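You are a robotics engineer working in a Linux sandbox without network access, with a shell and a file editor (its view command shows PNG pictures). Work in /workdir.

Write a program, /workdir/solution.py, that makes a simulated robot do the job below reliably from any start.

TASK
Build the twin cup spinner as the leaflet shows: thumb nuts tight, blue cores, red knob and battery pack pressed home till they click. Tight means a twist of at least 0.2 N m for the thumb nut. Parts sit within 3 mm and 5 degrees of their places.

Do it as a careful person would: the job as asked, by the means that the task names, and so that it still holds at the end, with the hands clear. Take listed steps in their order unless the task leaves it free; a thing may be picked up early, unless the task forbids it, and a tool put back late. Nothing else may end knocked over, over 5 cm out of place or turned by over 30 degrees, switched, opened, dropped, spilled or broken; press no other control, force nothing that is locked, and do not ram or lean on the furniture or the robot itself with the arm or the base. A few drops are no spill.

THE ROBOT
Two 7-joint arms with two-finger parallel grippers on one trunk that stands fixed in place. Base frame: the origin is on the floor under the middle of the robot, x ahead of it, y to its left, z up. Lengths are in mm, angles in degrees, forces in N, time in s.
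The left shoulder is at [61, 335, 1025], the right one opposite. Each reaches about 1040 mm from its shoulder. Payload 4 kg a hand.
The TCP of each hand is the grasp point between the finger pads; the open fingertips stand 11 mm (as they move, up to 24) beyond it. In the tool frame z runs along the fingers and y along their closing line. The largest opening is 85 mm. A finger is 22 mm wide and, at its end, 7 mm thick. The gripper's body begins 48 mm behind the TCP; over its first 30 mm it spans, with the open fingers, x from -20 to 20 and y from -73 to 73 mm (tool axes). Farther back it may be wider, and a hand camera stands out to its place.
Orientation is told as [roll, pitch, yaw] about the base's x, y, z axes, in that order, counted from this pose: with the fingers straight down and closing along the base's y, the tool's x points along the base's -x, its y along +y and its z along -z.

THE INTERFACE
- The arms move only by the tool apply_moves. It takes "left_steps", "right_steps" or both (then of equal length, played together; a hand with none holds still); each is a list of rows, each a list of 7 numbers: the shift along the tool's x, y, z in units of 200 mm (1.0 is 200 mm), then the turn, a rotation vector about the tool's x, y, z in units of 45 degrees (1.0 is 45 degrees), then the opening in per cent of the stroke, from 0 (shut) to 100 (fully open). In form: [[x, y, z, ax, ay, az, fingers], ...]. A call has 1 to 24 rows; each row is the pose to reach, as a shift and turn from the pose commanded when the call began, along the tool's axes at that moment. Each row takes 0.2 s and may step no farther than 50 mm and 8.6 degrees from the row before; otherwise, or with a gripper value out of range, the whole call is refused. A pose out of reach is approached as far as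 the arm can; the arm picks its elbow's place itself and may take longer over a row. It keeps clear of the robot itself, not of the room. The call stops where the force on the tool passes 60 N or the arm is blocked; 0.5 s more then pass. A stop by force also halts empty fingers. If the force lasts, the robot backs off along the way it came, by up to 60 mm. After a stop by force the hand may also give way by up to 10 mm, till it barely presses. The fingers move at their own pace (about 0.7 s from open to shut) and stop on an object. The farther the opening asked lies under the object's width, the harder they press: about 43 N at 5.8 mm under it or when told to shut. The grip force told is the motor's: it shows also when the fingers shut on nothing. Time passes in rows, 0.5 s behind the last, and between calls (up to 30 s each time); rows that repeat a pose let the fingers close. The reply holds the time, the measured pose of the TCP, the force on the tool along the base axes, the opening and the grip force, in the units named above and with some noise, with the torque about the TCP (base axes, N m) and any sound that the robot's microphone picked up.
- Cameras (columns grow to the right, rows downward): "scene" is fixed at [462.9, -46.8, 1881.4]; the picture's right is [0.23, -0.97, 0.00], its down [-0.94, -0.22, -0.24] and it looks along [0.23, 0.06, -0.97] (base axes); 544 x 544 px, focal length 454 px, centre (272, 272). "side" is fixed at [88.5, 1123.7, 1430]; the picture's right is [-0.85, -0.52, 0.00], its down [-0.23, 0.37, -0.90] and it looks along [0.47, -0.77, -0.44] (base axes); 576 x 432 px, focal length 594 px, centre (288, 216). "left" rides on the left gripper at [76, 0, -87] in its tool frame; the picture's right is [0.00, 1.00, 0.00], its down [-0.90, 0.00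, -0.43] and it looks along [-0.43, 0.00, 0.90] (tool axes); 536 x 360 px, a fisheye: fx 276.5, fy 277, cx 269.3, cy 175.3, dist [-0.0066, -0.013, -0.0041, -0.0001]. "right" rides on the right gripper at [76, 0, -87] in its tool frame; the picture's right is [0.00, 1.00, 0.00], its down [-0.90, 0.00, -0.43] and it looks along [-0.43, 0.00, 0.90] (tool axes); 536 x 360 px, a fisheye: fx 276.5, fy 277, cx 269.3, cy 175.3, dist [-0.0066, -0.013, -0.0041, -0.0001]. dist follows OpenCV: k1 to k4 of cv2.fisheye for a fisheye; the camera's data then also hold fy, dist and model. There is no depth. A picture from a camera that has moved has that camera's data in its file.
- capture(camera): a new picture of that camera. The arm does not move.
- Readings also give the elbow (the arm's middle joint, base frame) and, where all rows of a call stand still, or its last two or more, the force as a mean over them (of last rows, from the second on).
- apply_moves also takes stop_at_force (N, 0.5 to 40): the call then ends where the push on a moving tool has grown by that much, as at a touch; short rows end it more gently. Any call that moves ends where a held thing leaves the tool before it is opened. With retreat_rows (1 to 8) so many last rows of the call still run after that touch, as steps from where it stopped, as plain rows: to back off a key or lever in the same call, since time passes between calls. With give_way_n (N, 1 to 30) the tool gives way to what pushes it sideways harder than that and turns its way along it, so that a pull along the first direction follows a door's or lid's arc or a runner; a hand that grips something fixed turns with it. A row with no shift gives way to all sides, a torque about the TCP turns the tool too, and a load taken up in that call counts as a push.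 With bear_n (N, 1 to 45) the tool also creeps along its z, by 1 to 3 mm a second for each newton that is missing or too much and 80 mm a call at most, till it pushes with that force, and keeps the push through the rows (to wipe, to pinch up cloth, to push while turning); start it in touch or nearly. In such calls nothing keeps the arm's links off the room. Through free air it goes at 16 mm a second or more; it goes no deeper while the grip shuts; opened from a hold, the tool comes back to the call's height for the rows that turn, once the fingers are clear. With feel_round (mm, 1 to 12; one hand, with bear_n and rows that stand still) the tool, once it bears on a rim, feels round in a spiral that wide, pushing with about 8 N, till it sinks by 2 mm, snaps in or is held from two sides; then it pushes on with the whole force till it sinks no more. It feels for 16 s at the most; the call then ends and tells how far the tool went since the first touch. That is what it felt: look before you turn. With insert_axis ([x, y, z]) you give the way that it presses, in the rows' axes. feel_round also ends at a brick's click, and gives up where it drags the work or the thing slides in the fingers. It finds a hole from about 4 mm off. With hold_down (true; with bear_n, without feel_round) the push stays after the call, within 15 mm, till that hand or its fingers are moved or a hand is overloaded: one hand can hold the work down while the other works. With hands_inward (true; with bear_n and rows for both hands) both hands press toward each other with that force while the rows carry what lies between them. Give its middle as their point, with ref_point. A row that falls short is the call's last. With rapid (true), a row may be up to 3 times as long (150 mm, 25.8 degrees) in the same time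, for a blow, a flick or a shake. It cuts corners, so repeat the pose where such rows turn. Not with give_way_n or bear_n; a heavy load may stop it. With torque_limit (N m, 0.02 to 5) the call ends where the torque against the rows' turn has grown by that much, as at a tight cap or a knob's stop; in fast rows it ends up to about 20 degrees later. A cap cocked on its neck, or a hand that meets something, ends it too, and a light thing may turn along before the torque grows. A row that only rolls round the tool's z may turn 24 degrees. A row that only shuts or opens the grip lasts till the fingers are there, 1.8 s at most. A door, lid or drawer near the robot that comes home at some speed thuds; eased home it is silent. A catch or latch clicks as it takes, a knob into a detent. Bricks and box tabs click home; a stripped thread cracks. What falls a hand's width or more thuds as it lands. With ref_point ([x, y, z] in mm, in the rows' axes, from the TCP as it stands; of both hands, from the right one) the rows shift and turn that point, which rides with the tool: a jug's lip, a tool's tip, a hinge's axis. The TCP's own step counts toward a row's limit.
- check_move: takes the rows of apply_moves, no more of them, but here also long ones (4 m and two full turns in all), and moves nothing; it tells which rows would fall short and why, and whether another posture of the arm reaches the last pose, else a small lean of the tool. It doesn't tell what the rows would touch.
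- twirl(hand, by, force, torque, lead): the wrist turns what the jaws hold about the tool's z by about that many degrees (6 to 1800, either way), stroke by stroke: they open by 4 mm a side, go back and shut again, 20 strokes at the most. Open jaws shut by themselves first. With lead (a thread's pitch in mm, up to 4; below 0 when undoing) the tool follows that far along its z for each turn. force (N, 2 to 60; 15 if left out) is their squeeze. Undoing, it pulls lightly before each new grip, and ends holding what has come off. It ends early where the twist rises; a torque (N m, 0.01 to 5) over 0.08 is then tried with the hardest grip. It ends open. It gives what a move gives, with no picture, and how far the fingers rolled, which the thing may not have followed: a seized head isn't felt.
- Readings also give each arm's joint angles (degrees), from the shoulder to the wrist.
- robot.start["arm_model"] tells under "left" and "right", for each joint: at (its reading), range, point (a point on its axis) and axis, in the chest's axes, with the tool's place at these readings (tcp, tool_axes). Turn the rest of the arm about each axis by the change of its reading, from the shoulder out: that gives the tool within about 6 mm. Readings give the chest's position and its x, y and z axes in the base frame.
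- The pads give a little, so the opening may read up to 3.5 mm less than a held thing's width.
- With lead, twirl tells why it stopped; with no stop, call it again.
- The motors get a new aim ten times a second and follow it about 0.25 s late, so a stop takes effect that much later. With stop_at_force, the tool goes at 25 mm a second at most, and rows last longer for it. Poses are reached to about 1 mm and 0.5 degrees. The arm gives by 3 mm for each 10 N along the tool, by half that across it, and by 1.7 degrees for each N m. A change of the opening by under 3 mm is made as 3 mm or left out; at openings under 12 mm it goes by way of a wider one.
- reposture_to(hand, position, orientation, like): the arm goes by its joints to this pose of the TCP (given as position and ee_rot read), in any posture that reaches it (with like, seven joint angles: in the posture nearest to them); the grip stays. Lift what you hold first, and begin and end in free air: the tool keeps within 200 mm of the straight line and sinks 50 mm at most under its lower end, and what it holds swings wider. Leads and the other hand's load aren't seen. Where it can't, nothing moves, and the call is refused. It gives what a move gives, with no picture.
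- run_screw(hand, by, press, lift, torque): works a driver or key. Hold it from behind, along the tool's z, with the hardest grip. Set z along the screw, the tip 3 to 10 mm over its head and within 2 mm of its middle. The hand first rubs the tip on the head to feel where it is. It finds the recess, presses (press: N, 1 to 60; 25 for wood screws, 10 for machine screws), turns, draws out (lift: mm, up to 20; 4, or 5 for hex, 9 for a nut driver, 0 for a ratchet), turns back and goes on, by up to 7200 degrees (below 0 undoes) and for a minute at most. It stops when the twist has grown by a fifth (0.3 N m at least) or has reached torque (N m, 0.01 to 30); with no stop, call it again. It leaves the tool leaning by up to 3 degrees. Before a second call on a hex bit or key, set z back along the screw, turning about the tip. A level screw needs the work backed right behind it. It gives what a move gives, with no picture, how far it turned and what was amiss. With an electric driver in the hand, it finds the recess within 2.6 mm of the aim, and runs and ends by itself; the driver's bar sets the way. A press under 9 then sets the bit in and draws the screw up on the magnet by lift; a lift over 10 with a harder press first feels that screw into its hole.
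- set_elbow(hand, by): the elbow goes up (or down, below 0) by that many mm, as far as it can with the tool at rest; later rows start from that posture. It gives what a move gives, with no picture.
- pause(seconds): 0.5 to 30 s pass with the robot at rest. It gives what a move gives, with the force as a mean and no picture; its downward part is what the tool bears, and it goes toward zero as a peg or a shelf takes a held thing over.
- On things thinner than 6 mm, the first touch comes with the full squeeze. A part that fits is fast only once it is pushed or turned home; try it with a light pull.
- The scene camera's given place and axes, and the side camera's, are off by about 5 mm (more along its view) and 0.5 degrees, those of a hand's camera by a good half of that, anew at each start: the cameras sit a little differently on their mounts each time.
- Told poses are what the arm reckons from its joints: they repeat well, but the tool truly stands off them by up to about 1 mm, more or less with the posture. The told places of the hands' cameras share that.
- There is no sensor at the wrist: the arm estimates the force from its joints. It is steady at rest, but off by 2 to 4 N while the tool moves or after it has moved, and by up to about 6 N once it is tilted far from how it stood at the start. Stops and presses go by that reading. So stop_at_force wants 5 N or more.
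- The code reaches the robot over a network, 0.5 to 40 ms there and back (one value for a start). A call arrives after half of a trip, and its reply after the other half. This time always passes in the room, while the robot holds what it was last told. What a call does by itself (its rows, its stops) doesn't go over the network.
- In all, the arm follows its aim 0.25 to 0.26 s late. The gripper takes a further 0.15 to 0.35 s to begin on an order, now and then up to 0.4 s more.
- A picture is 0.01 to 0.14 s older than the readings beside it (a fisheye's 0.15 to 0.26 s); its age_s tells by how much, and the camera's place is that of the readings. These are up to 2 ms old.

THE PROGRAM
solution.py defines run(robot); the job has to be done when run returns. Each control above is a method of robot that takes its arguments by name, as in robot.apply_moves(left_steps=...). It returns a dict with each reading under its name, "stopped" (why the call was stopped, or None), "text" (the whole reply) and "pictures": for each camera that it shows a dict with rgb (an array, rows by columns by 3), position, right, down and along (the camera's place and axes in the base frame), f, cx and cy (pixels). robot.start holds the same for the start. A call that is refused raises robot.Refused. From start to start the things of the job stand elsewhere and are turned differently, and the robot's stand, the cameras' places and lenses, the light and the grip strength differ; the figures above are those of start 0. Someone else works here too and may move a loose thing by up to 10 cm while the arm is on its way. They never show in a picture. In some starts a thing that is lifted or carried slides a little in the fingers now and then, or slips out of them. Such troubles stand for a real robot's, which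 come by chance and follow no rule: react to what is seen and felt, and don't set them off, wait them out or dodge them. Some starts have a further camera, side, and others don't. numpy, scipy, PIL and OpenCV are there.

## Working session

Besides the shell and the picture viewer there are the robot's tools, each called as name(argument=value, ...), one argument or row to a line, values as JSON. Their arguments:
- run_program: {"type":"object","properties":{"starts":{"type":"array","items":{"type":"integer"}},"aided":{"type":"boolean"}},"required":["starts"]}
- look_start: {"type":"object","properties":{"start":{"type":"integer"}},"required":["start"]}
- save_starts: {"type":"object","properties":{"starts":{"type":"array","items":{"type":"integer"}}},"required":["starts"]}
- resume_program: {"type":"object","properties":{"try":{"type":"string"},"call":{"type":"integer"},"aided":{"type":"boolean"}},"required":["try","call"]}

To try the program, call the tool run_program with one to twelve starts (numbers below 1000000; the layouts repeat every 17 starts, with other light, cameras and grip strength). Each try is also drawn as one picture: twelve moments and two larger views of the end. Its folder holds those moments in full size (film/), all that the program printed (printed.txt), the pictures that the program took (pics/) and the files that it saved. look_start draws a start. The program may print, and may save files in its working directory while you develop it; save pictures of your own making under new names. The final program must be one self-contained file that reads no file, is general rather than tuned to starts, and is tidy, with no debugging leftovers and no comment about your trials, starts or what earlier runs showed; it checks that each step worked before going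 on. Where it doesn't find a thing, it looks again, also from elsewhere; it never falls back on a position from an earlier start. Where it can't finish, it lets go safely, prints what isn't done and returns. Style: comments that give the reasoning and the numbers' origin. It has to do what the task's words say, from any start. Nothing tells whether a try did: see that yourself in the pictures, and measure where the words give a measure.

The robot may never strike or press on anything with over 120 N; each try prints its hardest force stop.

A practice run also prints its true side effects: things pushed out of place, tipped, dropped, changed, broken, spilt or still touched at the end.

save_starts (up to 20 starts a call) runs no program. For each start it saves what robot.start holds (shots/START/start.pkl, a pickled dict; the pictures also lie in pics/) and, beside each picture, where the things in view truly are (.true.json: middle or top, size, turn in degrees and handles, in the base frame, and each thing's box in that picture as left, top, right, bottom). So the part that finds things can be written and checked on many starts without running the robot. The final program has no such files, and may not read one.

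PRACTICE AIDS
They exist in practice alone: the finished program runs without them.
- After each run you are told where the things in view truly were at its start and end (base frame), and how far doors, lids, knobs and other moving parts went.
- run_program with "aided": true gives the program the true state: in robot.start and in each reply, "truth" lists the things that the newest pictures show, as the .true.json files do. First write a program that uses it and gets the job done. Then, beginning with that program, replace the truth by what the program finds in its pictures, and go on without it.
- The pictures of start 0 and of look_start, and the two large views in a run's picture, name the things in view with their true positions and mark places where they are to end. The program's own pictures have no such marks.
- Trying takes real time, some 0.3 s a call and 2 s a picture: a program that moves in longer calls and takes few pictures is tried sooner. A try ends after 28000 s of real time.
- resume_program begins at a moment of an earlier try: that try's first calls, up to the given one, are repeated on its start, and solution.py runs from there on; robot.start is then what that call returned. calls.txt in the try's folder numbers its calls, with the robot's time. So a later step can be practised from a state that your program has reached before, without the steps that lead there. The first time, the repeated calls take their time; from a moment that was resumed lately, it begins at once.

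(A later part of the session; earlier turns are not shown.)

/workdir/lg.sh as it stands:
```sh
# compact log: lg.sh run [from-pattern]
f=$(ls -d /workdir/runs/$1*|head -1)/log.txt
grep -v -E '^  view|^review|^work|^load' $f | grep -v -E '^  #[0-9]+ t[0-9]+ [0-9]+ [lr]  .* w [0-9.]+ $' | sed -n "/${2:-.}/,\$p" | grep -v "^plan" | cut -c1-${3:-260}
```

```bash
cd /workdir && sh lg.sh 030 . 220 | head -230
```

```text
--- seat 12 gear
  #437 t995 6 r {'stop_at_force': 10} 618.8 -179.3 807.0 | 0.2 0.0 -90.2 F -1.1 -0.5 0.3 w 76.4 
sight gear left 42.80 [-0.   -0.03 -0.16] [0.   0.15 0.49] host [-0.52 -0.32 -0.09] [-0.    0.08 -0.31]
sight gear left 34.24 [0.   1.39 0.11] [-0.   -0.02  0.1 ] host [-0.44 -0.33 -0.06] [-0.    0.08 -0.41]
  #447 t1010 21 r {'stop_at_force': 8} 644.5 -39.5 819.8 | -0.2 -0.5 -92.1 F -0.1 -1.8 -0.5 w 61.9 stopped in row 16 (right hand): FORCE; 
measure gear left -0.51 [-0.    0.45 -0.18] [-0.   -0.01 -0.09] 0.50/62
sight gear left -0.51 [-0.    0.45 -0.18] [-0.   -0.01 -0.09] host [-0.64 -0.03  0.05] [-0.    0.09 -0.37]
measure gear left -0.93 [ 0.    0.16 -0.01] [ 0.   -0.03  0.02] 0.66/92
=== STATE 12 call 452 t 1014 real 66
--- seat 13 gear
  #457 t1021 6 r {'stop_at_force': 10} 618.9 -244.5 807.7 | -0.2 0.3 -90.9 F 0.0 -0.9 0.3 w 76.8 
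sight gear left 42.23 [0.   1.55 0.09] [ 0.   -0.41  0.39] host [ 0.75 -0.16 -0.05] [-0.    0.11 -0.27]
sight gear left 33.85 [-0.   -0.11  0.48] [ 0.    0.02 -0.33] host [ 0.95 -0.18 -0.04] [-0.    0.1  -0.25]
  #467 t1036 21 r {'stop_at_force': 8} 554.5 -38.0 819.8 | -0.2 -0.2 -91.0 F -1.1 -1.2 -0.1 w 62.3 stopped in row 16 (right hand): FORCE; 
measure gear left -0.12 [-0.   -0.11  0.04] [-0.    0.    0.08] 0.48/54
sight gear left -0.12 [-0.   -0.11  0.04] [-0.    0.    0.08] host [-0.6  -0.21 -0.04] [ 0.    0.07 -0.16]
measure gear left -0.19 [ 0.    0.02 -0.05] [ 0.   -0.1  -0.05] 0.68/91
=== STATE 13 call 472 t 1041 real 117
--- seat 14 core
  #478 t1052 6 l {'stop_at_force': 10} 720.5 314.3 803.8 | 0.1 -0.2 88.1 F 0.0 1.4 1.3 w 70.3 
sight core left 59.94 [-0.    2.21 -1.52] [-0.   -0.18 -0.18] host [-0.99 -0.02  0.04] [-0.    0.16 -0.24]
sight core left 49.11 [0.  0.1 0.5] [ 0.   -0.17  0.15] host [-0.76 -0.09  0.04] [-0.    0.18 -0.2 ]
  #488 t1069 24 l {'stop_at_force': 8} 648.8 152.3 822.1 | 0.0 -0.4 88.4 F 1.2 2.1 -0.5 w 55.9 stopped in row 20 (left hand): FORCE; 
measure core left -0.00 [ 0.    0.06 -0.23] [-0.    0.21 -0.1 ] 0.77/154
sight core left -0.00 [ 0.    0.06 -0.23] [-0.    0.21 -0.1 ] host [-0.75  0.02  0.11] [-0.    0.25 -0.32]
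measure gear left -0.85 [-0.    0.17  0.  ] [ 0.    0.   -0.03] 0.70/138
  #493 t1077 7 r {'stop_at_force': 10} 643.2 -60.1 826.8 | 0.2 -5.1 89.1 F -0.8 -0.7 -0.1 w 33.4 
  #494 t1079 8 l {'bear_n': 22, 'hands_inward': True, 'ref_point': [-105.60141615963391, -1.1726644700976294, 11.779994190167258]} 649.0 150.7 822.3 | 0.2 -0.9 88.9 F -3.1 24.1 2.2 w 55.9 
  #494 t1079 8 r {'bear_n': 22, 'hands_inward': True, 'ref_point': [-105.60141615963391, -1.1726644700976294, 11.779994190167258]} 644.8 -56.2 827.7 | 0.2 -3.8 88.4 F -6.6 -20.4 5.6 w 34.6 
     >> ['heard: snap']
  #495 t1081 8 l {'bear_n': 3, 'hands_inward': True, 'ref_point': [-105.60141615963391, -1.1726644700976294, 11.779994190167258]} 648.6 150.8 821.8 | -0.1 -0.3 88.4 F 0.6 5.0 -1.9 w 55.9 
  #495 t1081 8 r {'bear_n': 3, 'hands_inward': True, 'ref_point': [-105.60141615963391, -1.1726644700976294, 11.779994190167258]} 642.9 -58.0 827.1 | -0.1 -5.3 88.8 F -0.9 -0.8 -0.5 w 33.4 
  #496 t1084 8 l {'bear_n': 42, 'hands_inward': True, 'ref_point': [-105.60141615963391, -1.1726644700976294, 11.779994190167258]} 649.4 149.8 822.2 | 0.4 -3.0 88.8 F -7.2 35.0 2.7 w 55.9 
  #496 t1084 8 r {'bear_n': 42, 'hands_inward': True, 'ref_point': [-105.60141615963391, -1.1726644700976294, 11.779994190167258]} 645.9 -55.3 827.1 | 0.6 -1.7 88.5 F -14.5 -36.1 9.9 w 33.1 
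  #497 t1086 8 l {'bear_n': 3, 'hands_inward': True, 'ref_point': [-105.60141615963391, -1.1726644700976294, 11.779994190167258]} 648.7 150.3 821.1 | 0.0 -0.9 88.6 F 0.9 5.0 -4.1 w 55.9 
  #497 t1086 8 r {'bear_n': 3, 'hands_inward': True, 'ref_point': [-105.60141615963391, -1.1726644700976294, 11.779994190167258]} 643.9 -57.1 827.1 | 0.0 -5.2 88.9 F -0.8 -2.6 -0.4 w 31.2 
  #498 t1087 3 r  642.9 -62.6 826.3 | 0.0 -5.2 88.9 F -1.0 -1.0 -0.2 w 34.6 stopped in row 3 (right hand): the held thing left the tool; the commanded pose is now the measured one
TROUBLE in fit_part a move was stopped: stopped in row 3 (right hand): the held thing left the tool; the commanded pose is now the measured one
--- SETBACK Traceback (most recent call last):
  File "solution.py", line 2269, in run
    build(bench, seats)
    ~~~~~^^^^^^^^^^^^^^
  File "solution.py", line 2218, in build
    fit_part(bench, seat)
    ~~~~~~~~^^^^^^^^^^^^^
  File "solution.py", line 2345, in g
    try: r=f(*a,**k)
           ~^^^^^^^^
  File "solution.py", line 2100, in fit_part
    press_core(bench, seat)
    ~~~~~~~~~~^^^^^^^^^^^^^
  File "solution.py", line 2072, in press_core
    right.move(right.frame @ pose(7 * X), pace=3)
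    ~~~~~~~~~~^^^^^^^^^^^^^^^^^^^^^^^^^^^^^^^^^^^
  File "solution.py", line 1194, in move
    drive({self: poses + poses[-1:] * rest})
    ~~~~~^^^^^^^^^^^^^^^^^^^^^^^^^^^^^^^^^^^
  File "solution.py", line 1224, in drive
    raise Trouble(f"a move was stopped: {stopped}")
<run_path>.Trouble: a move was stopped: stopped in row 3 (right hand): the held thing left the tool; the commanded pose is now the measured one

  #501 t1092 7 r {'stop_at_force': 15} 643.2 -65.8 861.3 | 0.0 -5.2 88.9 F -2.3 -1.3 -0.3 w 43.3 
  #508 t1106 reposture_to l {'hand': 'left', 'position': [440.0, 400.0, 1175.0], 'orientation': [0, 0, 179.9], 'like': [0, 20, 0, 90, 0, 70, 0]} 440.0 400.0 1174.6 | 0.1 -0.2 179.8 F 0.0 1.4 -0.3 w 65.7 
  #509 t1107 reposture_to r {'hand': 'right', 'position': [440.0, -400.0, 1175.0], 'orientation': [0, 0, 179.9], 'like': [0, 20, 0, 90, 0, 70, 0]} 440.1 -399.8 1174.7 | 0.1 -0.1 -180.0 F -1.5 -0.7 -1.0 w 43.3 
--- stock
measure pan left 1.38 [-0.18 -0.77  0.  ] [-0.02 -0.11 -0.03] 0.72/47
measure pan left 1.33 [-0.01  0.61  0.  ] [-0.34 -0.07  0.06] 0.80/96
measure block left 0.44 [-0.35 -0.22  0.  ] [0.   0.38 0.  ] 0.56/41
measure block left -0.18 [ 0.51 -0.24  0.  ] [-0.11 -0.4  -0.15] 0.81/57
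measure arbor left 0.08 [ 1.18 -0.01 -0.  ] [-0.    0.16 -0.46] 0.75/79
measure arbor left -0.00 [-0.8  -0.4  -0.14] [-0.   -0.18  0.36] 0.83/129
measure bar left 0.18 [0.06 0.17 0.  ] [0.01 0.16 0.03] 0.85/119
measure bar left 0.68 [-0.6   0.02  0.  ] [ 0.01 -0.01  0.07] 0.81/93
measure nut left 0.23 [ 0.09 -0.05  0.  ] [ 0.04 -0.01 -0.  ] 0.83/90
measure nut left -0.24 [ 0.11 -0.09  0.  ] [-0.05 -0.05  0.  ] 0.79/90
measure nut left 0.47 [-0.08 -0.1   0.  ] [ 0.03  0.   -0.  ] 0.80/90
measure nut left 0.49 [-0.12  0.11  0.  ] [-0.09  0.09  0.  ] 0.86/91
measure gear left -1.36 [ 0.   -0.12 -0.54] [-0.   -0.08  0.38] 0.70/88
measure gear left -1.01 [ 0.    0.14 -0.45] [ 0.   -0.1  -0.19] 0.71/83
measure core left 0.81 [ 0.   -0.07 -0.81] [-0.    0.21 -0.07] 0.80/97
TROUBLE in measure the core is not seen in its place
TROUBLE in measure the core is not seen in its place
TROUBLE in measure the core is not seen in its place
TROUBLE in measure the core is not seen in its place
TROUBLE in measure the core is not seen in its place
TROUBLE in measure the core is not seen in its place
TROUBLE in measure the core is not seen in its place
survey 0s base [601.49  30.01 756.07] y-91.1 t0.1 
   core [724.02 407.31 791.84] y-92.0 t0.0 
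   guard [ 781.94 -467.65  740.7 ] y89.4 t0.4 
   motor [ 617.97 -377.09  748.13] y-90.0 t0.0 
   battery [ 555.   -360.24  764.78] y36.9 t90.4 
   knob [ 552.1  -194.29  748.02] y159.5 t0.0
=== STATE stock534 call 534 t 1133 real 343
--- seat 14 core
measure core left 0.74 [ 0.   -0.08 -0.63] [-0.   0.1 -0.1] 0.88/187
measure core left 0.74 [ 0.   -0.05 -0.6 ] [-0.    0.1  -0.04] 0.84/186
  #540 t1164 7 l {'stop_at_force': 10} 648.4 151.6 818.6 | -0.1 0.2 88.5 F 0.1 1.7 0.1 w 70.3 
  #542 t1168 11 l {'stop_at_force': 8} 649.1 151.3 819.0 | -0.1 0.2 88.4 F 0.0 2.4 -0.1 w 55.5 stopped in row 6 (left hand): FORCE; 
measure core left 0.69 [-0.   -0.05 -0.24] [0.   0.04 0.09] 0.78/139
sight core left 0.69 [-0.   -0.05 -0.24] [0.   0.04 0.09] host [1.11 0.23 0.13] [ 0.    0.1  -0.78]
measure gear left -1.01 [ 0.   -0.02 -0.07] [-0.   -0.01  0.17] 0.68/139
  #547 t1176 6 r {'stop_at_force': 10} 643.5 -60.6 826.7 | -0.4 -4.7 89.0 F 0.0 -0.9 0.7 w 33.8 
  #548 t1178 8 l {'bear_n': 22, 'hands_inward': True, 'ref_point': [-105.31088785652595, -0.8630547182282271, 12.527451274044552]} 649.1 151.0 819.3 | 0.1 -0.6 88.8 F -5.2 24.8 3.8 w 55.5 
  #548 t1178 8 r {'bear_n': 22, 'hands_inward': True, 'ref_point': [-105.31088785652595, -0.8630547182282271, 12.527451274044552]} 645.2 -56.2 827.8 | -0.1 -3.3 88.5 F -6.6 -19.6 4.1 w 34.6 
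  #549 t1180 8 l {'bear_n': 3, 'hands_inward': True, 'ref_point': [-105.31088785652595, -0.8630547182282271, 12.527451274044552]} 649.4 151.0 818.6 | -0.2 -0.1 88.5 F -0.6 5.4 0.7 w 55.5 
  #549 t1180 8 r {'bear_n': 3, 'hands_inward': True, 'ref_point': [-105.31088785652595, -0.8630547182282271, 12.527451274044552]} 644.1 -57.7 827.6 | -0.4 -4.7 89.0 F -0.2 -0.9 -0.6 w 33.8 
  #550 t1183 8 l {'bear_n': 42, 'hands_inward': True, 'ref_point': [-105.31088785652595, -0.8630547182282271, 12.527451274044552]} 649.1 150.1 818.9 | 0.3 -2.4 89.0 F -8.2 42.5 2.6 w 55.9 
  #550 t1183 8 r {'bear_n': 42, 'hands_inward': True, 'ref_point': [-105.31088785652595, -0.8630547182282271, 12.527451274044552]} 645.8 -55.7 827.5 | 0.2 -1.6 88.4 F -11.9 -33.4 11.9 w 32.7 
  #551 t1185 8 l {'bear_n': 3, 'hands_inward': True, 'ref_point': [-105.31088785652595, -0.8630547182282271, 12.527451274044552]} 649.2 150.7 818.2 | -0.2 -0.9 88.7 F 0.7 3.2 -0.7 w 55.9 stopped in row 8 (right hand): th
  #551 t1185 8 r {'bear_n': 3, 'hands_inward': True, 'ref_point': [-105.31088785652595, -0.8630547182282271, 12.527451274044552]} 643.4 -57.0 827.3 | -0.4 -4.7 88.8 F -0.8 -1.1 -0.9 w 34.6 stopped in row 8 (right hand): 
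measure gear left -0.88 [-0.    0.05  0.07] [ 0.   -0.13 -0.06] 0.70/136
measure core left 0.63 [ 0.    0.01 -0.51] [-0.   -0.18 -0.12] 0.76/150
sight core left 0.63 [ 0.    0.01 -0.51] [-0.   -0.18 -0.12] host [1.26 0.51 0.32] [-0.   -0.08 -0.46]
measure core left 1.10 [ 0.   -0.03 -0.46] [-0.   -0.19 -0.23] 0.76/140
sight core left 1.10 [ 0.   -0.03 -0.46] [-0.   -0.19 -0.23] host [1.24 0.39 0.3 ] [-0.   -0.09 -0.38]
measure core left 2.44 [ 0.    0.01 -0.54] [-0.   -0.18 -0.21] 0.76/150
sight core left 2.44 [ 0.    0.01 -0.54] [-0.   -0.18 -0.21] host [1.25 0.47 0.37] [ 0.   -0.04 -0.43]
measure core left 2.46 [ 0.    0.09 -0.48] [-0.    0.1  -0.21] 0.87/185
TROUBLE in fit_part the core does not sit in its place
--- SETBACK Traceback (most recent call last):
  File "solution.py", line 2269, in run
    build(bench, seats)
    ~~~~~^^^^^^^^^^^^^^
  File "solution.py", line 2218, in build
    fit_part(bench, seat)
    ~~~~~~~~^^^^^^^^^^^^^
  File "solution.py", line 2345, in g
    try: r=f(*a,**k)
           ~^^^^^^^^
  File "solution.py", line 2107, in fit_part
    raise Trouble(f"the {seat.kind} does not sit in its place")
<run_path>.Trouble: the core does not sit in its place

  #569 t1208 reposture_to l {'hand': 'left', 'position': [440.0, 400.0, 1175.0], 'orientation': [0, 0, 179.9], 'like': [0, 20, 0, 90, 0, 70, 0]} 440.5 400.1 1175.0 | -0.1 -0.2 -179.9 F -1.6 0.8 1.3 w 85.1 
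  #570 t1209 reposture_to r {'hand': 'right', 'position': [440.0, -400.0, 1175.0], 'orientation': [0, 0, 179.9], 'like': [0, 20, 0, 90, 0, 70, 0]} 439.9 -400.1 1175.6 | 0.0 0.2 180.0 F -1.2 0.1 0.0 w 34.6 
--- stock
measure pan left 0.09 [-0.21 -0.44  0.  ] [-0.02  0.03  0.04] 0.58/17
measure pan left 3.24 [-0.21  0.37  0.  ] [-0.09 -0.01 -0.06] 0.73/106
measure block left 0.56 [-0.35 -0.22  0.  ] [-0.    0.38 -0.04] 0.83/90
measure block left 0.05 [ 0.51 -0.1   0.  ] [ 0.02 -0.04 -0.01] 0.77/68
measure arbor left 0.16 [-0.88  0.36  0.13] [ 0.    0.24 -0.32] 0.70/124
measure arbor left 0.01 [-1.01 -0.31 -0.11] [ 0.   -0.16  0.36] 0.81/125
measure bar left 0.46 [-0.02  0.07 -0.  ] [ 0.09  0.03 -0.11] 0.68/43
measure bar left 0.59 [-0.61  0.08 -0.  ] [ 0.   -0.01  0.04] 0.76/80
measure nut left 0.27 [ 0.01 -0.11  0.  ] [ 0.08 -0.02 -0.  ] 0.84/89
measure nut left 0.22 [-0.08  0.06  0.  ] [-0.03 -0.05 -0.  ] 0.76/91
measure nut left 0.11 [0.01 0.04 0.  ] [ 0.04 -0.04  0.  ] 0.73/90
measure nut left 0.17 [-0.05  0.02  0.  ] [-0.04  0.05 -0.  ] 0.85/90
measure gear left -0.80 [-0.   -0.14 -0.39] [-0.   -0.09  0.14] 0.81/199
measure gear left -0.83 [-0.   -0.01 -0.74] [-0.   -0.06  0.  ] 0.66/77
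measure core left 0.30 [ 0.    0.25 -0.7 ] [-0.    0.13 -0.08] 0.76/192
TROUBLE in measure the core is not seen in its place
TROUBLE in measure the core is not seen in its place
TROUBLE in measure the core is not seen in its place
TROUBLE in measure the core is not seen in its place
TROUBLE in measure the core is not seen in its place
TROUBLE in measure the core is not seen in its place
TROUBLE in measure the core is not seen in its place
survey 0s base [601.39  29.73 756.3 ] y-91.1 t0.0 
   core [724.35 406.92 791.78] y-91.9 t0.0 
   guard [ 781.28 -468.19  740.75] y89.5 t0.4 
   motor [ 617.74 -377.67  748.14] y-90.5 t0.0 
   battery [ 555.24 -360.79  764.69] y37.6 t90.4 
   knob [ 551.9  -194.77  747.94] y159.5 t0.0
=== STATE stock595 call 595 t 1235 real 558
--- seat 1 pan
measure pan left 1.13 [-0.47  0.14 -0.  ] [-0.01  0.13 -0.05] 0.84/137
measure pan left 0.25 [-0.6   0.06  0.  ] [-0.04  0.06 -0.07] 0.84/111
  #600 t1267 6 r {'stop_at_force': 10} 559.6 133.6 785.8 | 0.2 10.1 -91.1 F -1.2 -0.7 0.5 w 60.4 
  #602 t1271 4 r {'stop_at_force': 8} 558.8 133.1 785.6 | 0.2 10.1 -91.4 F -0.8 -0.7 -0.1 w 55.9 stopped in row 4 (right hand): FORCE; 
measure pan left -0.79 [ 0.21  0.44 -0.  ] [ 0.   -0.04 -0.07] 0.78/67
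sight pan left -0.79 [ 0.21  0.44 -0.  ] [ 0.   -0.04 -0.07]
measure pan left 1.08 [-0.4   0.58 -0.  ] [0.03 0.09 0.01] 0.89/157
=== STATE 1 call 607 t 1276 real 621
--- seat 14 core
measure core left 0.20 [ 0.    0.13 -0.48] [-0.   -0.03 -0.24] 0.86/187
measure core left 0.18 [ 0.    0.13 -0.45] [-0.    0.02 -0.24] 0.84/185
  #613 t1288 6 l {'stop_at_force': 10} 649.3 153.1 820.9 | 0.0 0.3 88.5 F -0.6 1.7 0.8 w 70.3 
  #615 t1292 11 l {'stop_at_force': 8} 650.0 151.2 820.7 | 0.0 0.2 88.5 F 1.2 3.1 -2.0 w 55.9 stopped in row 7 (left hand): FORCE; 
measure core left -1.38 [ 0.    0.19 -0.51] [ 0.    0.05 -0.19] 0.76/150
sight core left -1.38 [ 0.    0.19 -0.51] [ 0.    0.05 -0.19] host [-0.82  0.44  0.27] [ 0.    0.14 -0.65]
measure gear left -0.57 [ 0.   -0.04 -0.06] [ 0.    0.04 -0.05] 0.72/137
  #620 t1300 6 r {'stop_at_force': 10} 643.1 -60.7 826.9 | 0.1 -4.8 89.1 F -0.4 -1.0 -1.1 w 33.4 
  #621 t1302 8 l {'bear_n': 22, 'hands_inward': True, 'ref_point': [-105.3599923675922, -1.8062524423418154, 11.955101857175805]} 649.6 150.9 820.7 | 0.4 -0.6 88.9 F -5.1 24.9 2.1 w 55.9 
  #621 t1302 8 r {'bear_n': 22, 'hands_inward': True, 'ref_point': [-105.3599923675922, -1.8062524423418154, 11.955101857175805]} 644.7 -56.1 827.3 | 0.3 -3.3 88.5 F -5.8 -18.7 4.3 w 33.8 
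  #622 t1304 8 l {'bear_n': 3, 'hands_inward': True, 'ref_point': [-105.3599923675922, -1.8062524423418154, 11.955101857175805]} 650.1 151.0 820.1 | 0.1 -0.1 88.5 F 0.0 4.9 -0.5 w 55.9 
  #622 t1304 8 r {'bear_n': 3, 'hands_inward': True, 'ref_point': [-105.3599923675922, -1.8062524423418154, 11.955101857175805]} 643.1 -58.1 827.2 | 0.1 -4.7 88.7 F 0.0 -0.6 -0.1 w 33.4 
  #623 t1307 8 l {'bear_n': 42, 'hands_inward': True, 'ref_point': [-105.3599923675922, -1.8062524423418154, 11.955101857175805]} 649.8 149.7 820.4 | 0.5 -2.8 88.9 F -12.2 41.6 8.2 w 55.9 
  #623 t1307 8 r {'bear_n': 42, 'hands_inward': True, 'ref_point': [-105.3599923675922, -1.8062524423418154, 11.955101857175805]} 649.7 -56.0 825.5 | 0.3 -1.2 88.3 F -4.4 -32.2 3.9 w 43.3 
  #624 t1309 8 l {'bear_n': 3, 'hands_inward': True, 'ref_point': [-105.3599923675922, -1.8062524423418154, 11.955101857175805]} 650.1 149.9 819.5 | 0.0 -0.6 88.6 F 0.4 4.0 -1.7 w 55.9 
  #624 t1309 8 r {'bear_n': 3, 'hands_inward': True, 'ref_point': [-105.3599923675922, -1.8062524423418154, 11.955101857175805]} 643.6 -57.3 827.2 | 0.3 -4.7 88.7 F 0.0 -3.4 -2.2 w 33.4 
measure gear left -0.30 [ 0.   -0.03  0.12] [ 0.   -0.27  0.02] 0.72/142
measure core left -0.11 [-0.    0.09 -0.59] [ 0.   -0.12 -0.13] 0.73/140
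sight core left -0.11 [-0.    0.09 -0.59] [ 0.   -0.12 -0.13] host [0.76 0.3  0.26] [-0.    0.03 -0.62]
measure core left -0.09 [ 0.    0.05 -0.57] [ 0.    0.1  -0.18] 0.87/186
=== STATE 14 call 633 t 1319 real 752
--- seat 15 core
  #639 t1330 6 l {'stop_at_force': 10} 724.0 434.4 804.0 | 0.0 0.3 88.4 F 0.6 1.8 0.0 w 70.3 
sight core left 58.56 [ 0.   -0.35  0.26] [ 0.    0.31 -0.12] host [-0.13 -0.39 -0.11] [ 0.   -0.17  0.44]
sight core left 49.48 [ 0.    0.13 -0.48] [ 0.   -0.3  -0.11] host [-0.09 -0.43 -0.1 ] [-0.   -0.13  0.44]
  #649 t1346 23 l {'stop_at_force': 8} 557.3 153.4 820.7 | -0.2 0.4 89.5 F 0.3 2.3 -1.6 w 55.9 stopped in row 18 (left hand): FORCE; 
measure core left 0.52 [ 0.   -0.03 -0.72] [ 0.   -0.14 -0.04] 0.76/153
sight core left 0.52 [ 0.   -0.03 -0.72] [ 0.   -0.14 -0.04] host [-0.11 -0.3  -0.03] [-0.   -0.07  0.32]
measure gear left -0.18 [0.   0.05 0.1 ] [ 0.   -0.12  0.04] 0.67/148
  #654 t1354 6 r {'stop_at_force': 10} 555.3 -59.4 827.2 | 0.2 -5.3 89.0 F -1.2 -0.2 0.3 w 33.4 
  #655 t1356 8 l {'bear_n': 22, 'hands_inward': True, 'ref_point': [-105.64614531668272, 0.8114796838088978, 13.067363178894084]} 557.3 152.0 821.1 | 0.0 -0.4 89.9 F 0.2 24.0 1.5 w 55.9 
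  #655 t1356 8 r {'bear_n': 22, 'hands_inward': True, 'ref_point': [-105.64614531668272, 0.8114796838088978, 13.067363178894084]} 555.2 -55.2 827.2 | 0.5 -4.0 88.8 F -4.9 -20.3 7.0 w 33.8 
     >> ['heard: snap']
  #656 t1358 8 l {'bear_n': 3, 'hands_inward': True, 'ref_point': [-105.64614531668272, 0.8114796838088978, 13.067363178894084]} 556.9 152.1 821.0 | -0.2 0.1 89.7 F 1.0 4.3 -1.5 w 55.9 
  #656 t1358 8 r {'bear_n': 3, 'hands_inward': True, 'ref_point': [-105.64614531668272, 0.8114796838088978, 13.067363178894084]} 555.2 -56.0 827.0 | 0.1 -5.3 89.0 F -0.2 -0.6 -0.2 w 33.4 
  #657 t1360 8 l {'bear_n': 42, 'hands_inward': True, 'ref_point': [-105.64614531668272, 0.8114796838088978, 13.067363178894084]} 558.2 151.1 820.6 | 0.3 -2.1 89.9 F -3.7 43.0 4.1 w 55.9 
  #657 t1360 8 r {'bear_n': 42, 'hands_inward': True, 'ref_point': [-105.64614531668272, 0.8114796838088978, 13.067363178894084]} 555.7 -54.3 827.4 | 0.8 -2.3 88.7 F -10.0 -37.9 10.8 w 35.0 
  #658 t1363 8 l {'bear_n': 3, 'hands_inward': True, 'ref_point': [-105.64614531668272, 0.8114796838088978, 13.067363178894084]} 557.3 151.6 819.9 | -0.3 -0.2 89.9 F 1.3 3.9 -2.1 w 55.9 
  #658 t1363 8 r {'bear_n': 3, 'hands_inward': True, 'ref_point': [-105.64614531668272, 0.8114796838088978, 13.067363178894084]} 554.9 -55.9 827.3 | 0.1 -5.3 89.1 F -0.8 -1.5 0.6 w 33.4 
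measure gear left -0.14 [0.   0.14 0.12] [ 0.   -0.23 -0.17] 0.67/144
measure core left -0.13 [-0.    0.01 -0.57] [ 0.   -0.18 -0.19] 0.72/150
sight core left -0.13 [-0.    0.01 -0.57] [ 0.   -0.18 -0.19] host [ 0.68 -0.32  0.02] [-0.   -0.28  0.4 ]
measure core left -0.17 [ 0.    0.02 -0.43] [ 0.   -0.04 -0.13] 0.87/186
=== STATE 15 call 667 t 1372 real 891
--- seat 16 battery
  #673 t1389 6 l {'stop_at_force': 10} 554.9 -325.8 777.8 | 0.2 45.0 88.1 F 1.1 1.6 1.1 w 54.3 
REFUSED apply_moves row 1 steps farther than a row can; nothing moved
--- SETBACK Traceback (most recent call last):
  File "solution.py", line 2269, in run
    build(bench, seats)
    ~~~~~^^^^^^^^^^^^^^
  File "solution.py", line 2218, in build
    fit_part(bench, seat)
    ~~~~~~~~^^^^^^^^^^^^^
```

```bash
cd /workdir && sh lg.sh 030 'seat 16 battery' 200 | head -90; grep -n -A12 'seat 16 battery' runs/030_start0/log.txt | cut -c1-220 | head -10; grep -n -B8 REFUSED runs/030_start0/log.txt | cut -c1-200; cat runs/030_start0/printed.txt
```

```text
--- seat 16 battery
  #673 t1389 6 l {'stop_at_force': 10} 554.9 -325.8 777.8 | 0.2 45.0 88.1 F 1.1 1.6 1.1 w 54.3 
REFUSED apply_moves row 1 steps farther than a row can; nothing moved
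--- SETBACK Traceback (most recent call last):
  File "solution.py", line 2269, in run
    build(bench, seats)
    ~~~~~^^^^^^^^^^^^^^
  File "solution.py", line 2218, in build
    fit_part(bench, seat)
    ~~~~~~~~^^^^^^^^^^^^^
  File "solution.py", line 2345, in g
    try: r=f(*a,**k)
           ~^^^^^^^^
  File "solution.py", line 2094, in fit_part
    plan, seat.clicked = fetch(bench, seat), False
                         ~~~~~^^^^^^^^^^^^^
  File "solution.py", line 1935, in fetch
    bench.set_down(plan.arm, plan.goal, plan.release_opening)
    ~~~~~~~~~~~~~~^^^^^^^^^^^^^^^^^^^^^^^^^^^^^^^^^^^^^^^^^^^
  File "solution.py", line 1606, in set_down
    self.travel(arm, goal @ inverse(arm.load_pose))
    ~~~~~~~~~~~^^^^^^^^^^^^^^^^^^^^^^^^^^^^^^^^^^^^
  File "solution.py", line 1422, in travel
    drive({arm: bridged([arm.frame] + poses + poses[-1:])[1:]})
    ~~~~~^^^^^^^^^^^^^^^^^^^^^^^^^^^^^^^^^^^^^^^^^^^^^^^^^^^^^^
  File "solution.py", line 1222, in drive
    stopped = play(parts)
  File "solution.py", line 1211, in play
    reply = robot.apply_moves(**{arm.name + "_steps": arm.rows(poses) for arm, poses in ways.items()}, **options)
  File "solution.py", line 2296, in call
    try: o=getattr(s.r,name)(**k)
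           ~~~~~~~~~~~~~~~~~^^^^^
           ~~~~~~~~~~~~^^
Refused: row 1 steps farther than a row can; nothing moved

  #679 t1402 24 l {'stop_at_force': 6} 556.2 -325.4 779.6 | -0.1 45.3 87.5 F 0.1 3.2 -0.9 w 47.9 
  #680 t1402 1 l {'stop_at_force': 6} 556.3 -325.7 777.3 | -0.1 45.4 87.5 F 1.2 1.8 1.5 w 47.9 
  #685 t1412 reposture_to l {'hand': 'left', 'position': [440.0, 400.0, 1175.0], 'orientation': [0, 0, 179.9], 'like': [0, 20, 0, 90, 0, 70, 0]} 439.9 400.4 1174.5 | 0.1 0.1 179.7 F 1.3 0.9 0.6 w 57.4
  #686 t1413 reposture_to r {'hand': 'right', 'position': [440.0, -400.0, 1175.0], 'orientation': [0, 0, 179.9], 'like': [0, 20, 0, 90, 0, 70, 0]} 439.9 -399.7 1175.3 | 0.0 0.1 179.9 F -0.5 0.3 0.5 w 
--- stock
measure pan left 2.03 [ 0.59 -0.81  0.  ] [-0.01 -0.06 -0.17] 0.67/55
measure pan left 2.69 [-0.47  0.6   0.  ] [-0.02  0.09  0.3 ] 0.59/35
measure block left 0.66 [-0.44 -0.17  0.  ] [0.   0.28 0.06] 0.82/52
measure block left -0.05 [ 0.52 -0.13  0.  ] [-0.02 -0.2  -0.11] 0.64/63
measure arbor left -0.31 [0.83 0.33 0.12] [ 0.    0.07 -0.36] 0.75/113
measure arbor left -0.10 [ 1.18 -0.31 -0.11] [-0.   -0.05  0.52] 0.79/95
measure bar left 0.45 [-0.14  0.07  0.  ] [-0.03  0.07 -0.09] 0.81/114
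measure bar left 0.33 [-0.5  -0.04  0.  ] [ 0.09 -0.05  0.19] 0.84/114
measure nut left 0.21 [ 0.06 -0.06  0.  ] [0.02 0.02 0.  ] 0.81/89
measure nut left 0.41 [0.02 0.02 0.  ] [-0.08  0.03  0.  ] 0.72/43
measure nut left 0.25 [ 0.02 -0.07  0.  ] [-0.    0.03 -0.  ] 0.80/85
measure nut left 0.33 [-0.06 -0.02  0.  ] [-0.08  0.05  0.  ] 0.85/91
measure gear left -0.75 [-0.   -0.27 -0.39] [-0.   -0.09  0.33] 0.77/92
measure gear left -1.19 [ 0.   -0.1  -0.22] [ 0.    0.06 -0.08] 0.73/64
measure core left 0.29 [-0.    0.06 -0.  ] [ 0.   -0.04 -0.08] 0.64/115
measure core left 0.52 [ 0.   -0.02 -0.59] [ 0.    0.   -0.02] 0.87/199
measure battery left 6.60 [-0.15  0.14  0.  ] [ 0.04 -0.05 -0.06] 0.26/45
measure battery left 10.96 [-0.54  0.53  0.  ] [ 0.06 -0.1  -0.3 ] 0.44/69
measure battery left 13.13 [-0.69  0.6  -0.  ] [ 0.09 -0.09 -0.17] 0.41/70
survey 0s base [601.76  29.63 755.98] y-91.1 t0.0 
   guard [ 781.84 -467.62  740.53] y89.6 t0.4 
   motor [ 618.26 -377.22  748.07] y-90.3 t0.0 
   battery [ 555.72 -361.38  764.18] y97.4 t90.4 
   knob [ 552.33 -194.45  747.9 ] y159.5 t0.0
=== STATE stock711 call 711 t 1437 real 1010
--- seat 0 pan
TROUBLE in fit_part the fingers can't get at the pan
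--- SETBACK Traceback (most recent call last):
  File "solution.py", line 2269, in run
    build(bench, seats)
    ~~~~~^^^^^^^^^^^^^^
  File "solution.py", line 2218, in build
    fit_part(bench, seat)
    ~~~~~~~~^^^^^^^^^^^^^
  File "solution.py", line 2345, in g
    try: r=f(*a,**k)
           ~^^^^^^^^
  File "solution.py", line 2090, in fit_part
    plan = take_in_place(bench, seat)
  File "solution.py", line 2036, in take_in_place
    raise Trouble(f"the fingers can't get at the {seat.kind}")
<run_path>.Trouble: the fingers can't get at the pan

  #714 t1471 reposture_to l {'hand': 'left', 'position': [440.0, 400.0, 1175.0], 'orientation': [0, 0, 179.9], 'like': [0, 20, 0, 90, 0, 70, 0]} 439.2 399.7 1175.0 | 0.2 0.4 -179.9 F 0.8 2.3 -0.9 w 85
  #715 t1472 reposture_to r {'hand': 'right', 'position': [440.0, -400.0, 1175.0], 'orientation': [0, 0, 179.9], 'like': [0, 20, 0, 90, 0, 70, 0]} 439.2 -400.5 1175.5 | -0.1 0.2 179.8 F -0.7 -0.4 0.3 
--- stock
491:--- seat 16 battery
492-plan battery NONE 0.0s
493-plan battery right cost 1.8 w 39.6 open 54/48 at [-5. -0. 20.] | lean 1 roll -2 far 502 | lean 1 roll -2 far 503 0.3s
494-plan battery right cost 1.4 w 47.6 open 62/56 at [ 0.52  0.   15.02] | lean 5 roll 0 far 680 | lean 5 roll 89 far 521 0.1s
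495-plan battery NONE 0.4s
496-plan battery right cost 1.2 w 47.6 open 62/56 at [-0.  0. 15.] | lean 0 roll 0 far 494 | lean 0 roll 89 far 534 0.2s
497-plan battery NONE 0.0s
498-plan battery right cost 1.2 w 47.6 open 62/56 at [-0.  0. 15.] | lean 0 roll 0 far 658 | lean 0 roll 89 far 534 0.1s
499-plan battery left cost 9.4 w 47.6 open 55/56 at [-1.41  0.   19.59] | lean 45 roll -91 far 670 | lean 45 roll 180 far 666 0.3s
500-plan battery right cost 4.1 w 47.6 open 62/56 at [ 0.35  0.   19.03] | lean 10 roll 0 far 678 | lean 10 roll 89 far 510 0.5s
513-review battery [ 554.96 -360.16  764.08] y131.9 t90.0 moved [-0.62 -0.29  0.63] [-0.75  0.41 -0.49] 0.87/100 0.1s
514-  #671 t1387 7 l  557.3 -300.9 803.2 | 0.2 45.0 88.1 F 2.7 0.5 -0.8 w 54.3 
515-  view 73 left
516-review battery [ 554.44 -360.32  764.03] y157.1 t90.0 moved [-0.05 -0.52 -0.19] [ 0.19  0.   -0.  ] 0.83/101 0.0s
517-  #673 t1389 6 l {'stop_at_force': 10} 554.9 -325.8 777.8 | 0.2 45.0 88.1 F 1.1 1.6 1.1 w 54.3 
518-  #674 t1391 1 l  555.6 -325.5 777.5 | -0.1 45.3 87.5 F -0.5 1.0 -1.7 w 47.9 
519-  #675 t1392 4 l  554.8 -325.5 793.1 | -0.1 45.3 87.5 F 1.8 1.9 -1.9 w 47.9 
520-  #676 t1394 5 l  554.9 -325.8 896.0 | -0.1 45.3 87.5 F 1.1 1.8 -2.5 w 47.9 
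521:REFUSED apply_moves row 1 steps farther than a row can; nothing moved
Setback: a move was stopped: stopped in row 3 (right hand): the held thing left the tool; the commanded pose is now the measured one
Setback: the core does not sit in its place
Setback: row 1 steps farther than a row can; nothing moved
Setback: the fingers can't get at the pan
Setback: the fingers can't get at the pan
Setback: the fingers can't get at the pan
Setback: the fingers can't get at the pan
Setback: the fingers can't get at the pan
Setback: the fingers can't get at the pan
Not done: pan, pan, arbor, battery, motor, knob, guard
```

```bash
cd /workdir && grep -E '^=== STATE' runs/02[0-2]_start0/log.txt runs/01[1-9]_start0/log.txt | cut -c1-120; cat off.py; cat build.py
```

```text
runs/020_start0/log.txt:=== STATE 8 call 292 t 524 real 305
runs/022_start0/log.txt:=== STATE 9 call 339 t 679 real 343
runs/022_start0/log.txt:=== STATE 10 call 385 t 838 real 677
runs/022_start0/log.txt:=== STATE 11 call 431 t 983 real 940
runs/011_start0/log.txt:=== STATE survey call 27 t 38 real 98
runs/011_start0/log.txt:=== STATE base call 45 t 96 real 160
runs/013_start0/log.txt:=== STATE 0 call 64 t 123 real 48
runs/013_start0/log.txt:=== STATE 1 call 83 t 147 real 91
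runs/014_start0/log.txt:=== STATE 2 call 104 t 179 real 53
runs/014_start0/log.txt:=== STATE 3 call 124 t 207 real 101
runs/014_start0/log.txt:=== STATE 4 call 144 t 240 real 155
runs/014_start0/log.txt:=== STATE 5 call 163 t 268 real 201
runs/014_start0/log.txt:=== STATE 6 call 183 t 296 real 246
runs/015_start0/log.txt:=== STATE 7 call 217 t 344 real 81
runs/016_start0/log.txt:=== STATE again call 248 t 378 real 71
# offline helpers on top of the real sources
import glob,pickle
for f in sorted(glob.glob('/workdir/src/[a-y]_*.py')): exec(compile(open(f).read(),f,'exec'))
np.set_printoptions(precision=2,suppress=True,linewidth=200)
def load(f):
    c,p,R,*w=pickle.load(open(glob.glob(f+'*.pkl')[0],'rb'));w=w[0] if w else 85
    v=View(c,hand=Body('hand',hand_shape(round(w)),pose(p,R)) if c.get('model')=='fisheye' else None);v.raw=c['rgb'];return v
def draw(view,bodies,others=None,s=3,box=None,gam=0.8):
    im=(255*(np.clip(view.rgb if not hasattr(view,'raw') else view.raw,0,255)[:,:,::-1]/255.)**gam).astype(np.uint8)
    im=cv2.resize(im,None,fx=s,fy=s,interpolation=cv2.INTER_CUBIC)
    for b in bodies:
        if not len(b.shape.edges): continue
        o=Outline(view,b,bodies if others is None else others,2)
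        if not len(o.points): continue
        off,w=o.match(1.5)
        for p,f,q in zip(o.pixels,off,w):
            cv2.circle(im,tuple(int(x) for x in (p+.5)*s*4),3,(0,255,0) if abs(f)<.7 and q>.4 else (0,0,255),-1,cv2.LINE_AA,2)
    if box is not None: im=im[max(0,int(box[1]*s)):int(box[3]*s),max(0,int(box[0]*s)):int(box[2]*s)]
    return im
def tile(ims,cols,dst='/workdir/v/a.png'):
    h=max(i.shape[0] for i in ims);w=max(i.shape[1] for i in ims)
    ims=[np.pad(i,((0,h-i.shape[0]),(0,w-i.shape[1]),(0,0))) for i in ims]
    while len(ims)%cols: ims.append(ims[0]*0)
    cv2.imwrite(dst,np.vstack([np.hstack(ims[i:i+cols]) for i in range(0,len(ims),cols)]))
# python3 build.py            -> final solution.py
# python3 build.py dev/x.py   -> sources + dev harness + that script (defines run)
import glob,sys
src=''.join(open(f).read() for f in sorted(glob.glob('/workdir/src/[a-z]_*.py')))
if len(sys.argv)>1:
    src+='\n\n'+open('/workdir/dev/harness.py').read()+'\nARGS=%r\n'%sys.argv[2:]+open(sys.argv[1]).read()
compile(src,'solution.py','exec');open('/workdir/solution.py','w').write(src);print(len(src.splitlines()),'lines')
```

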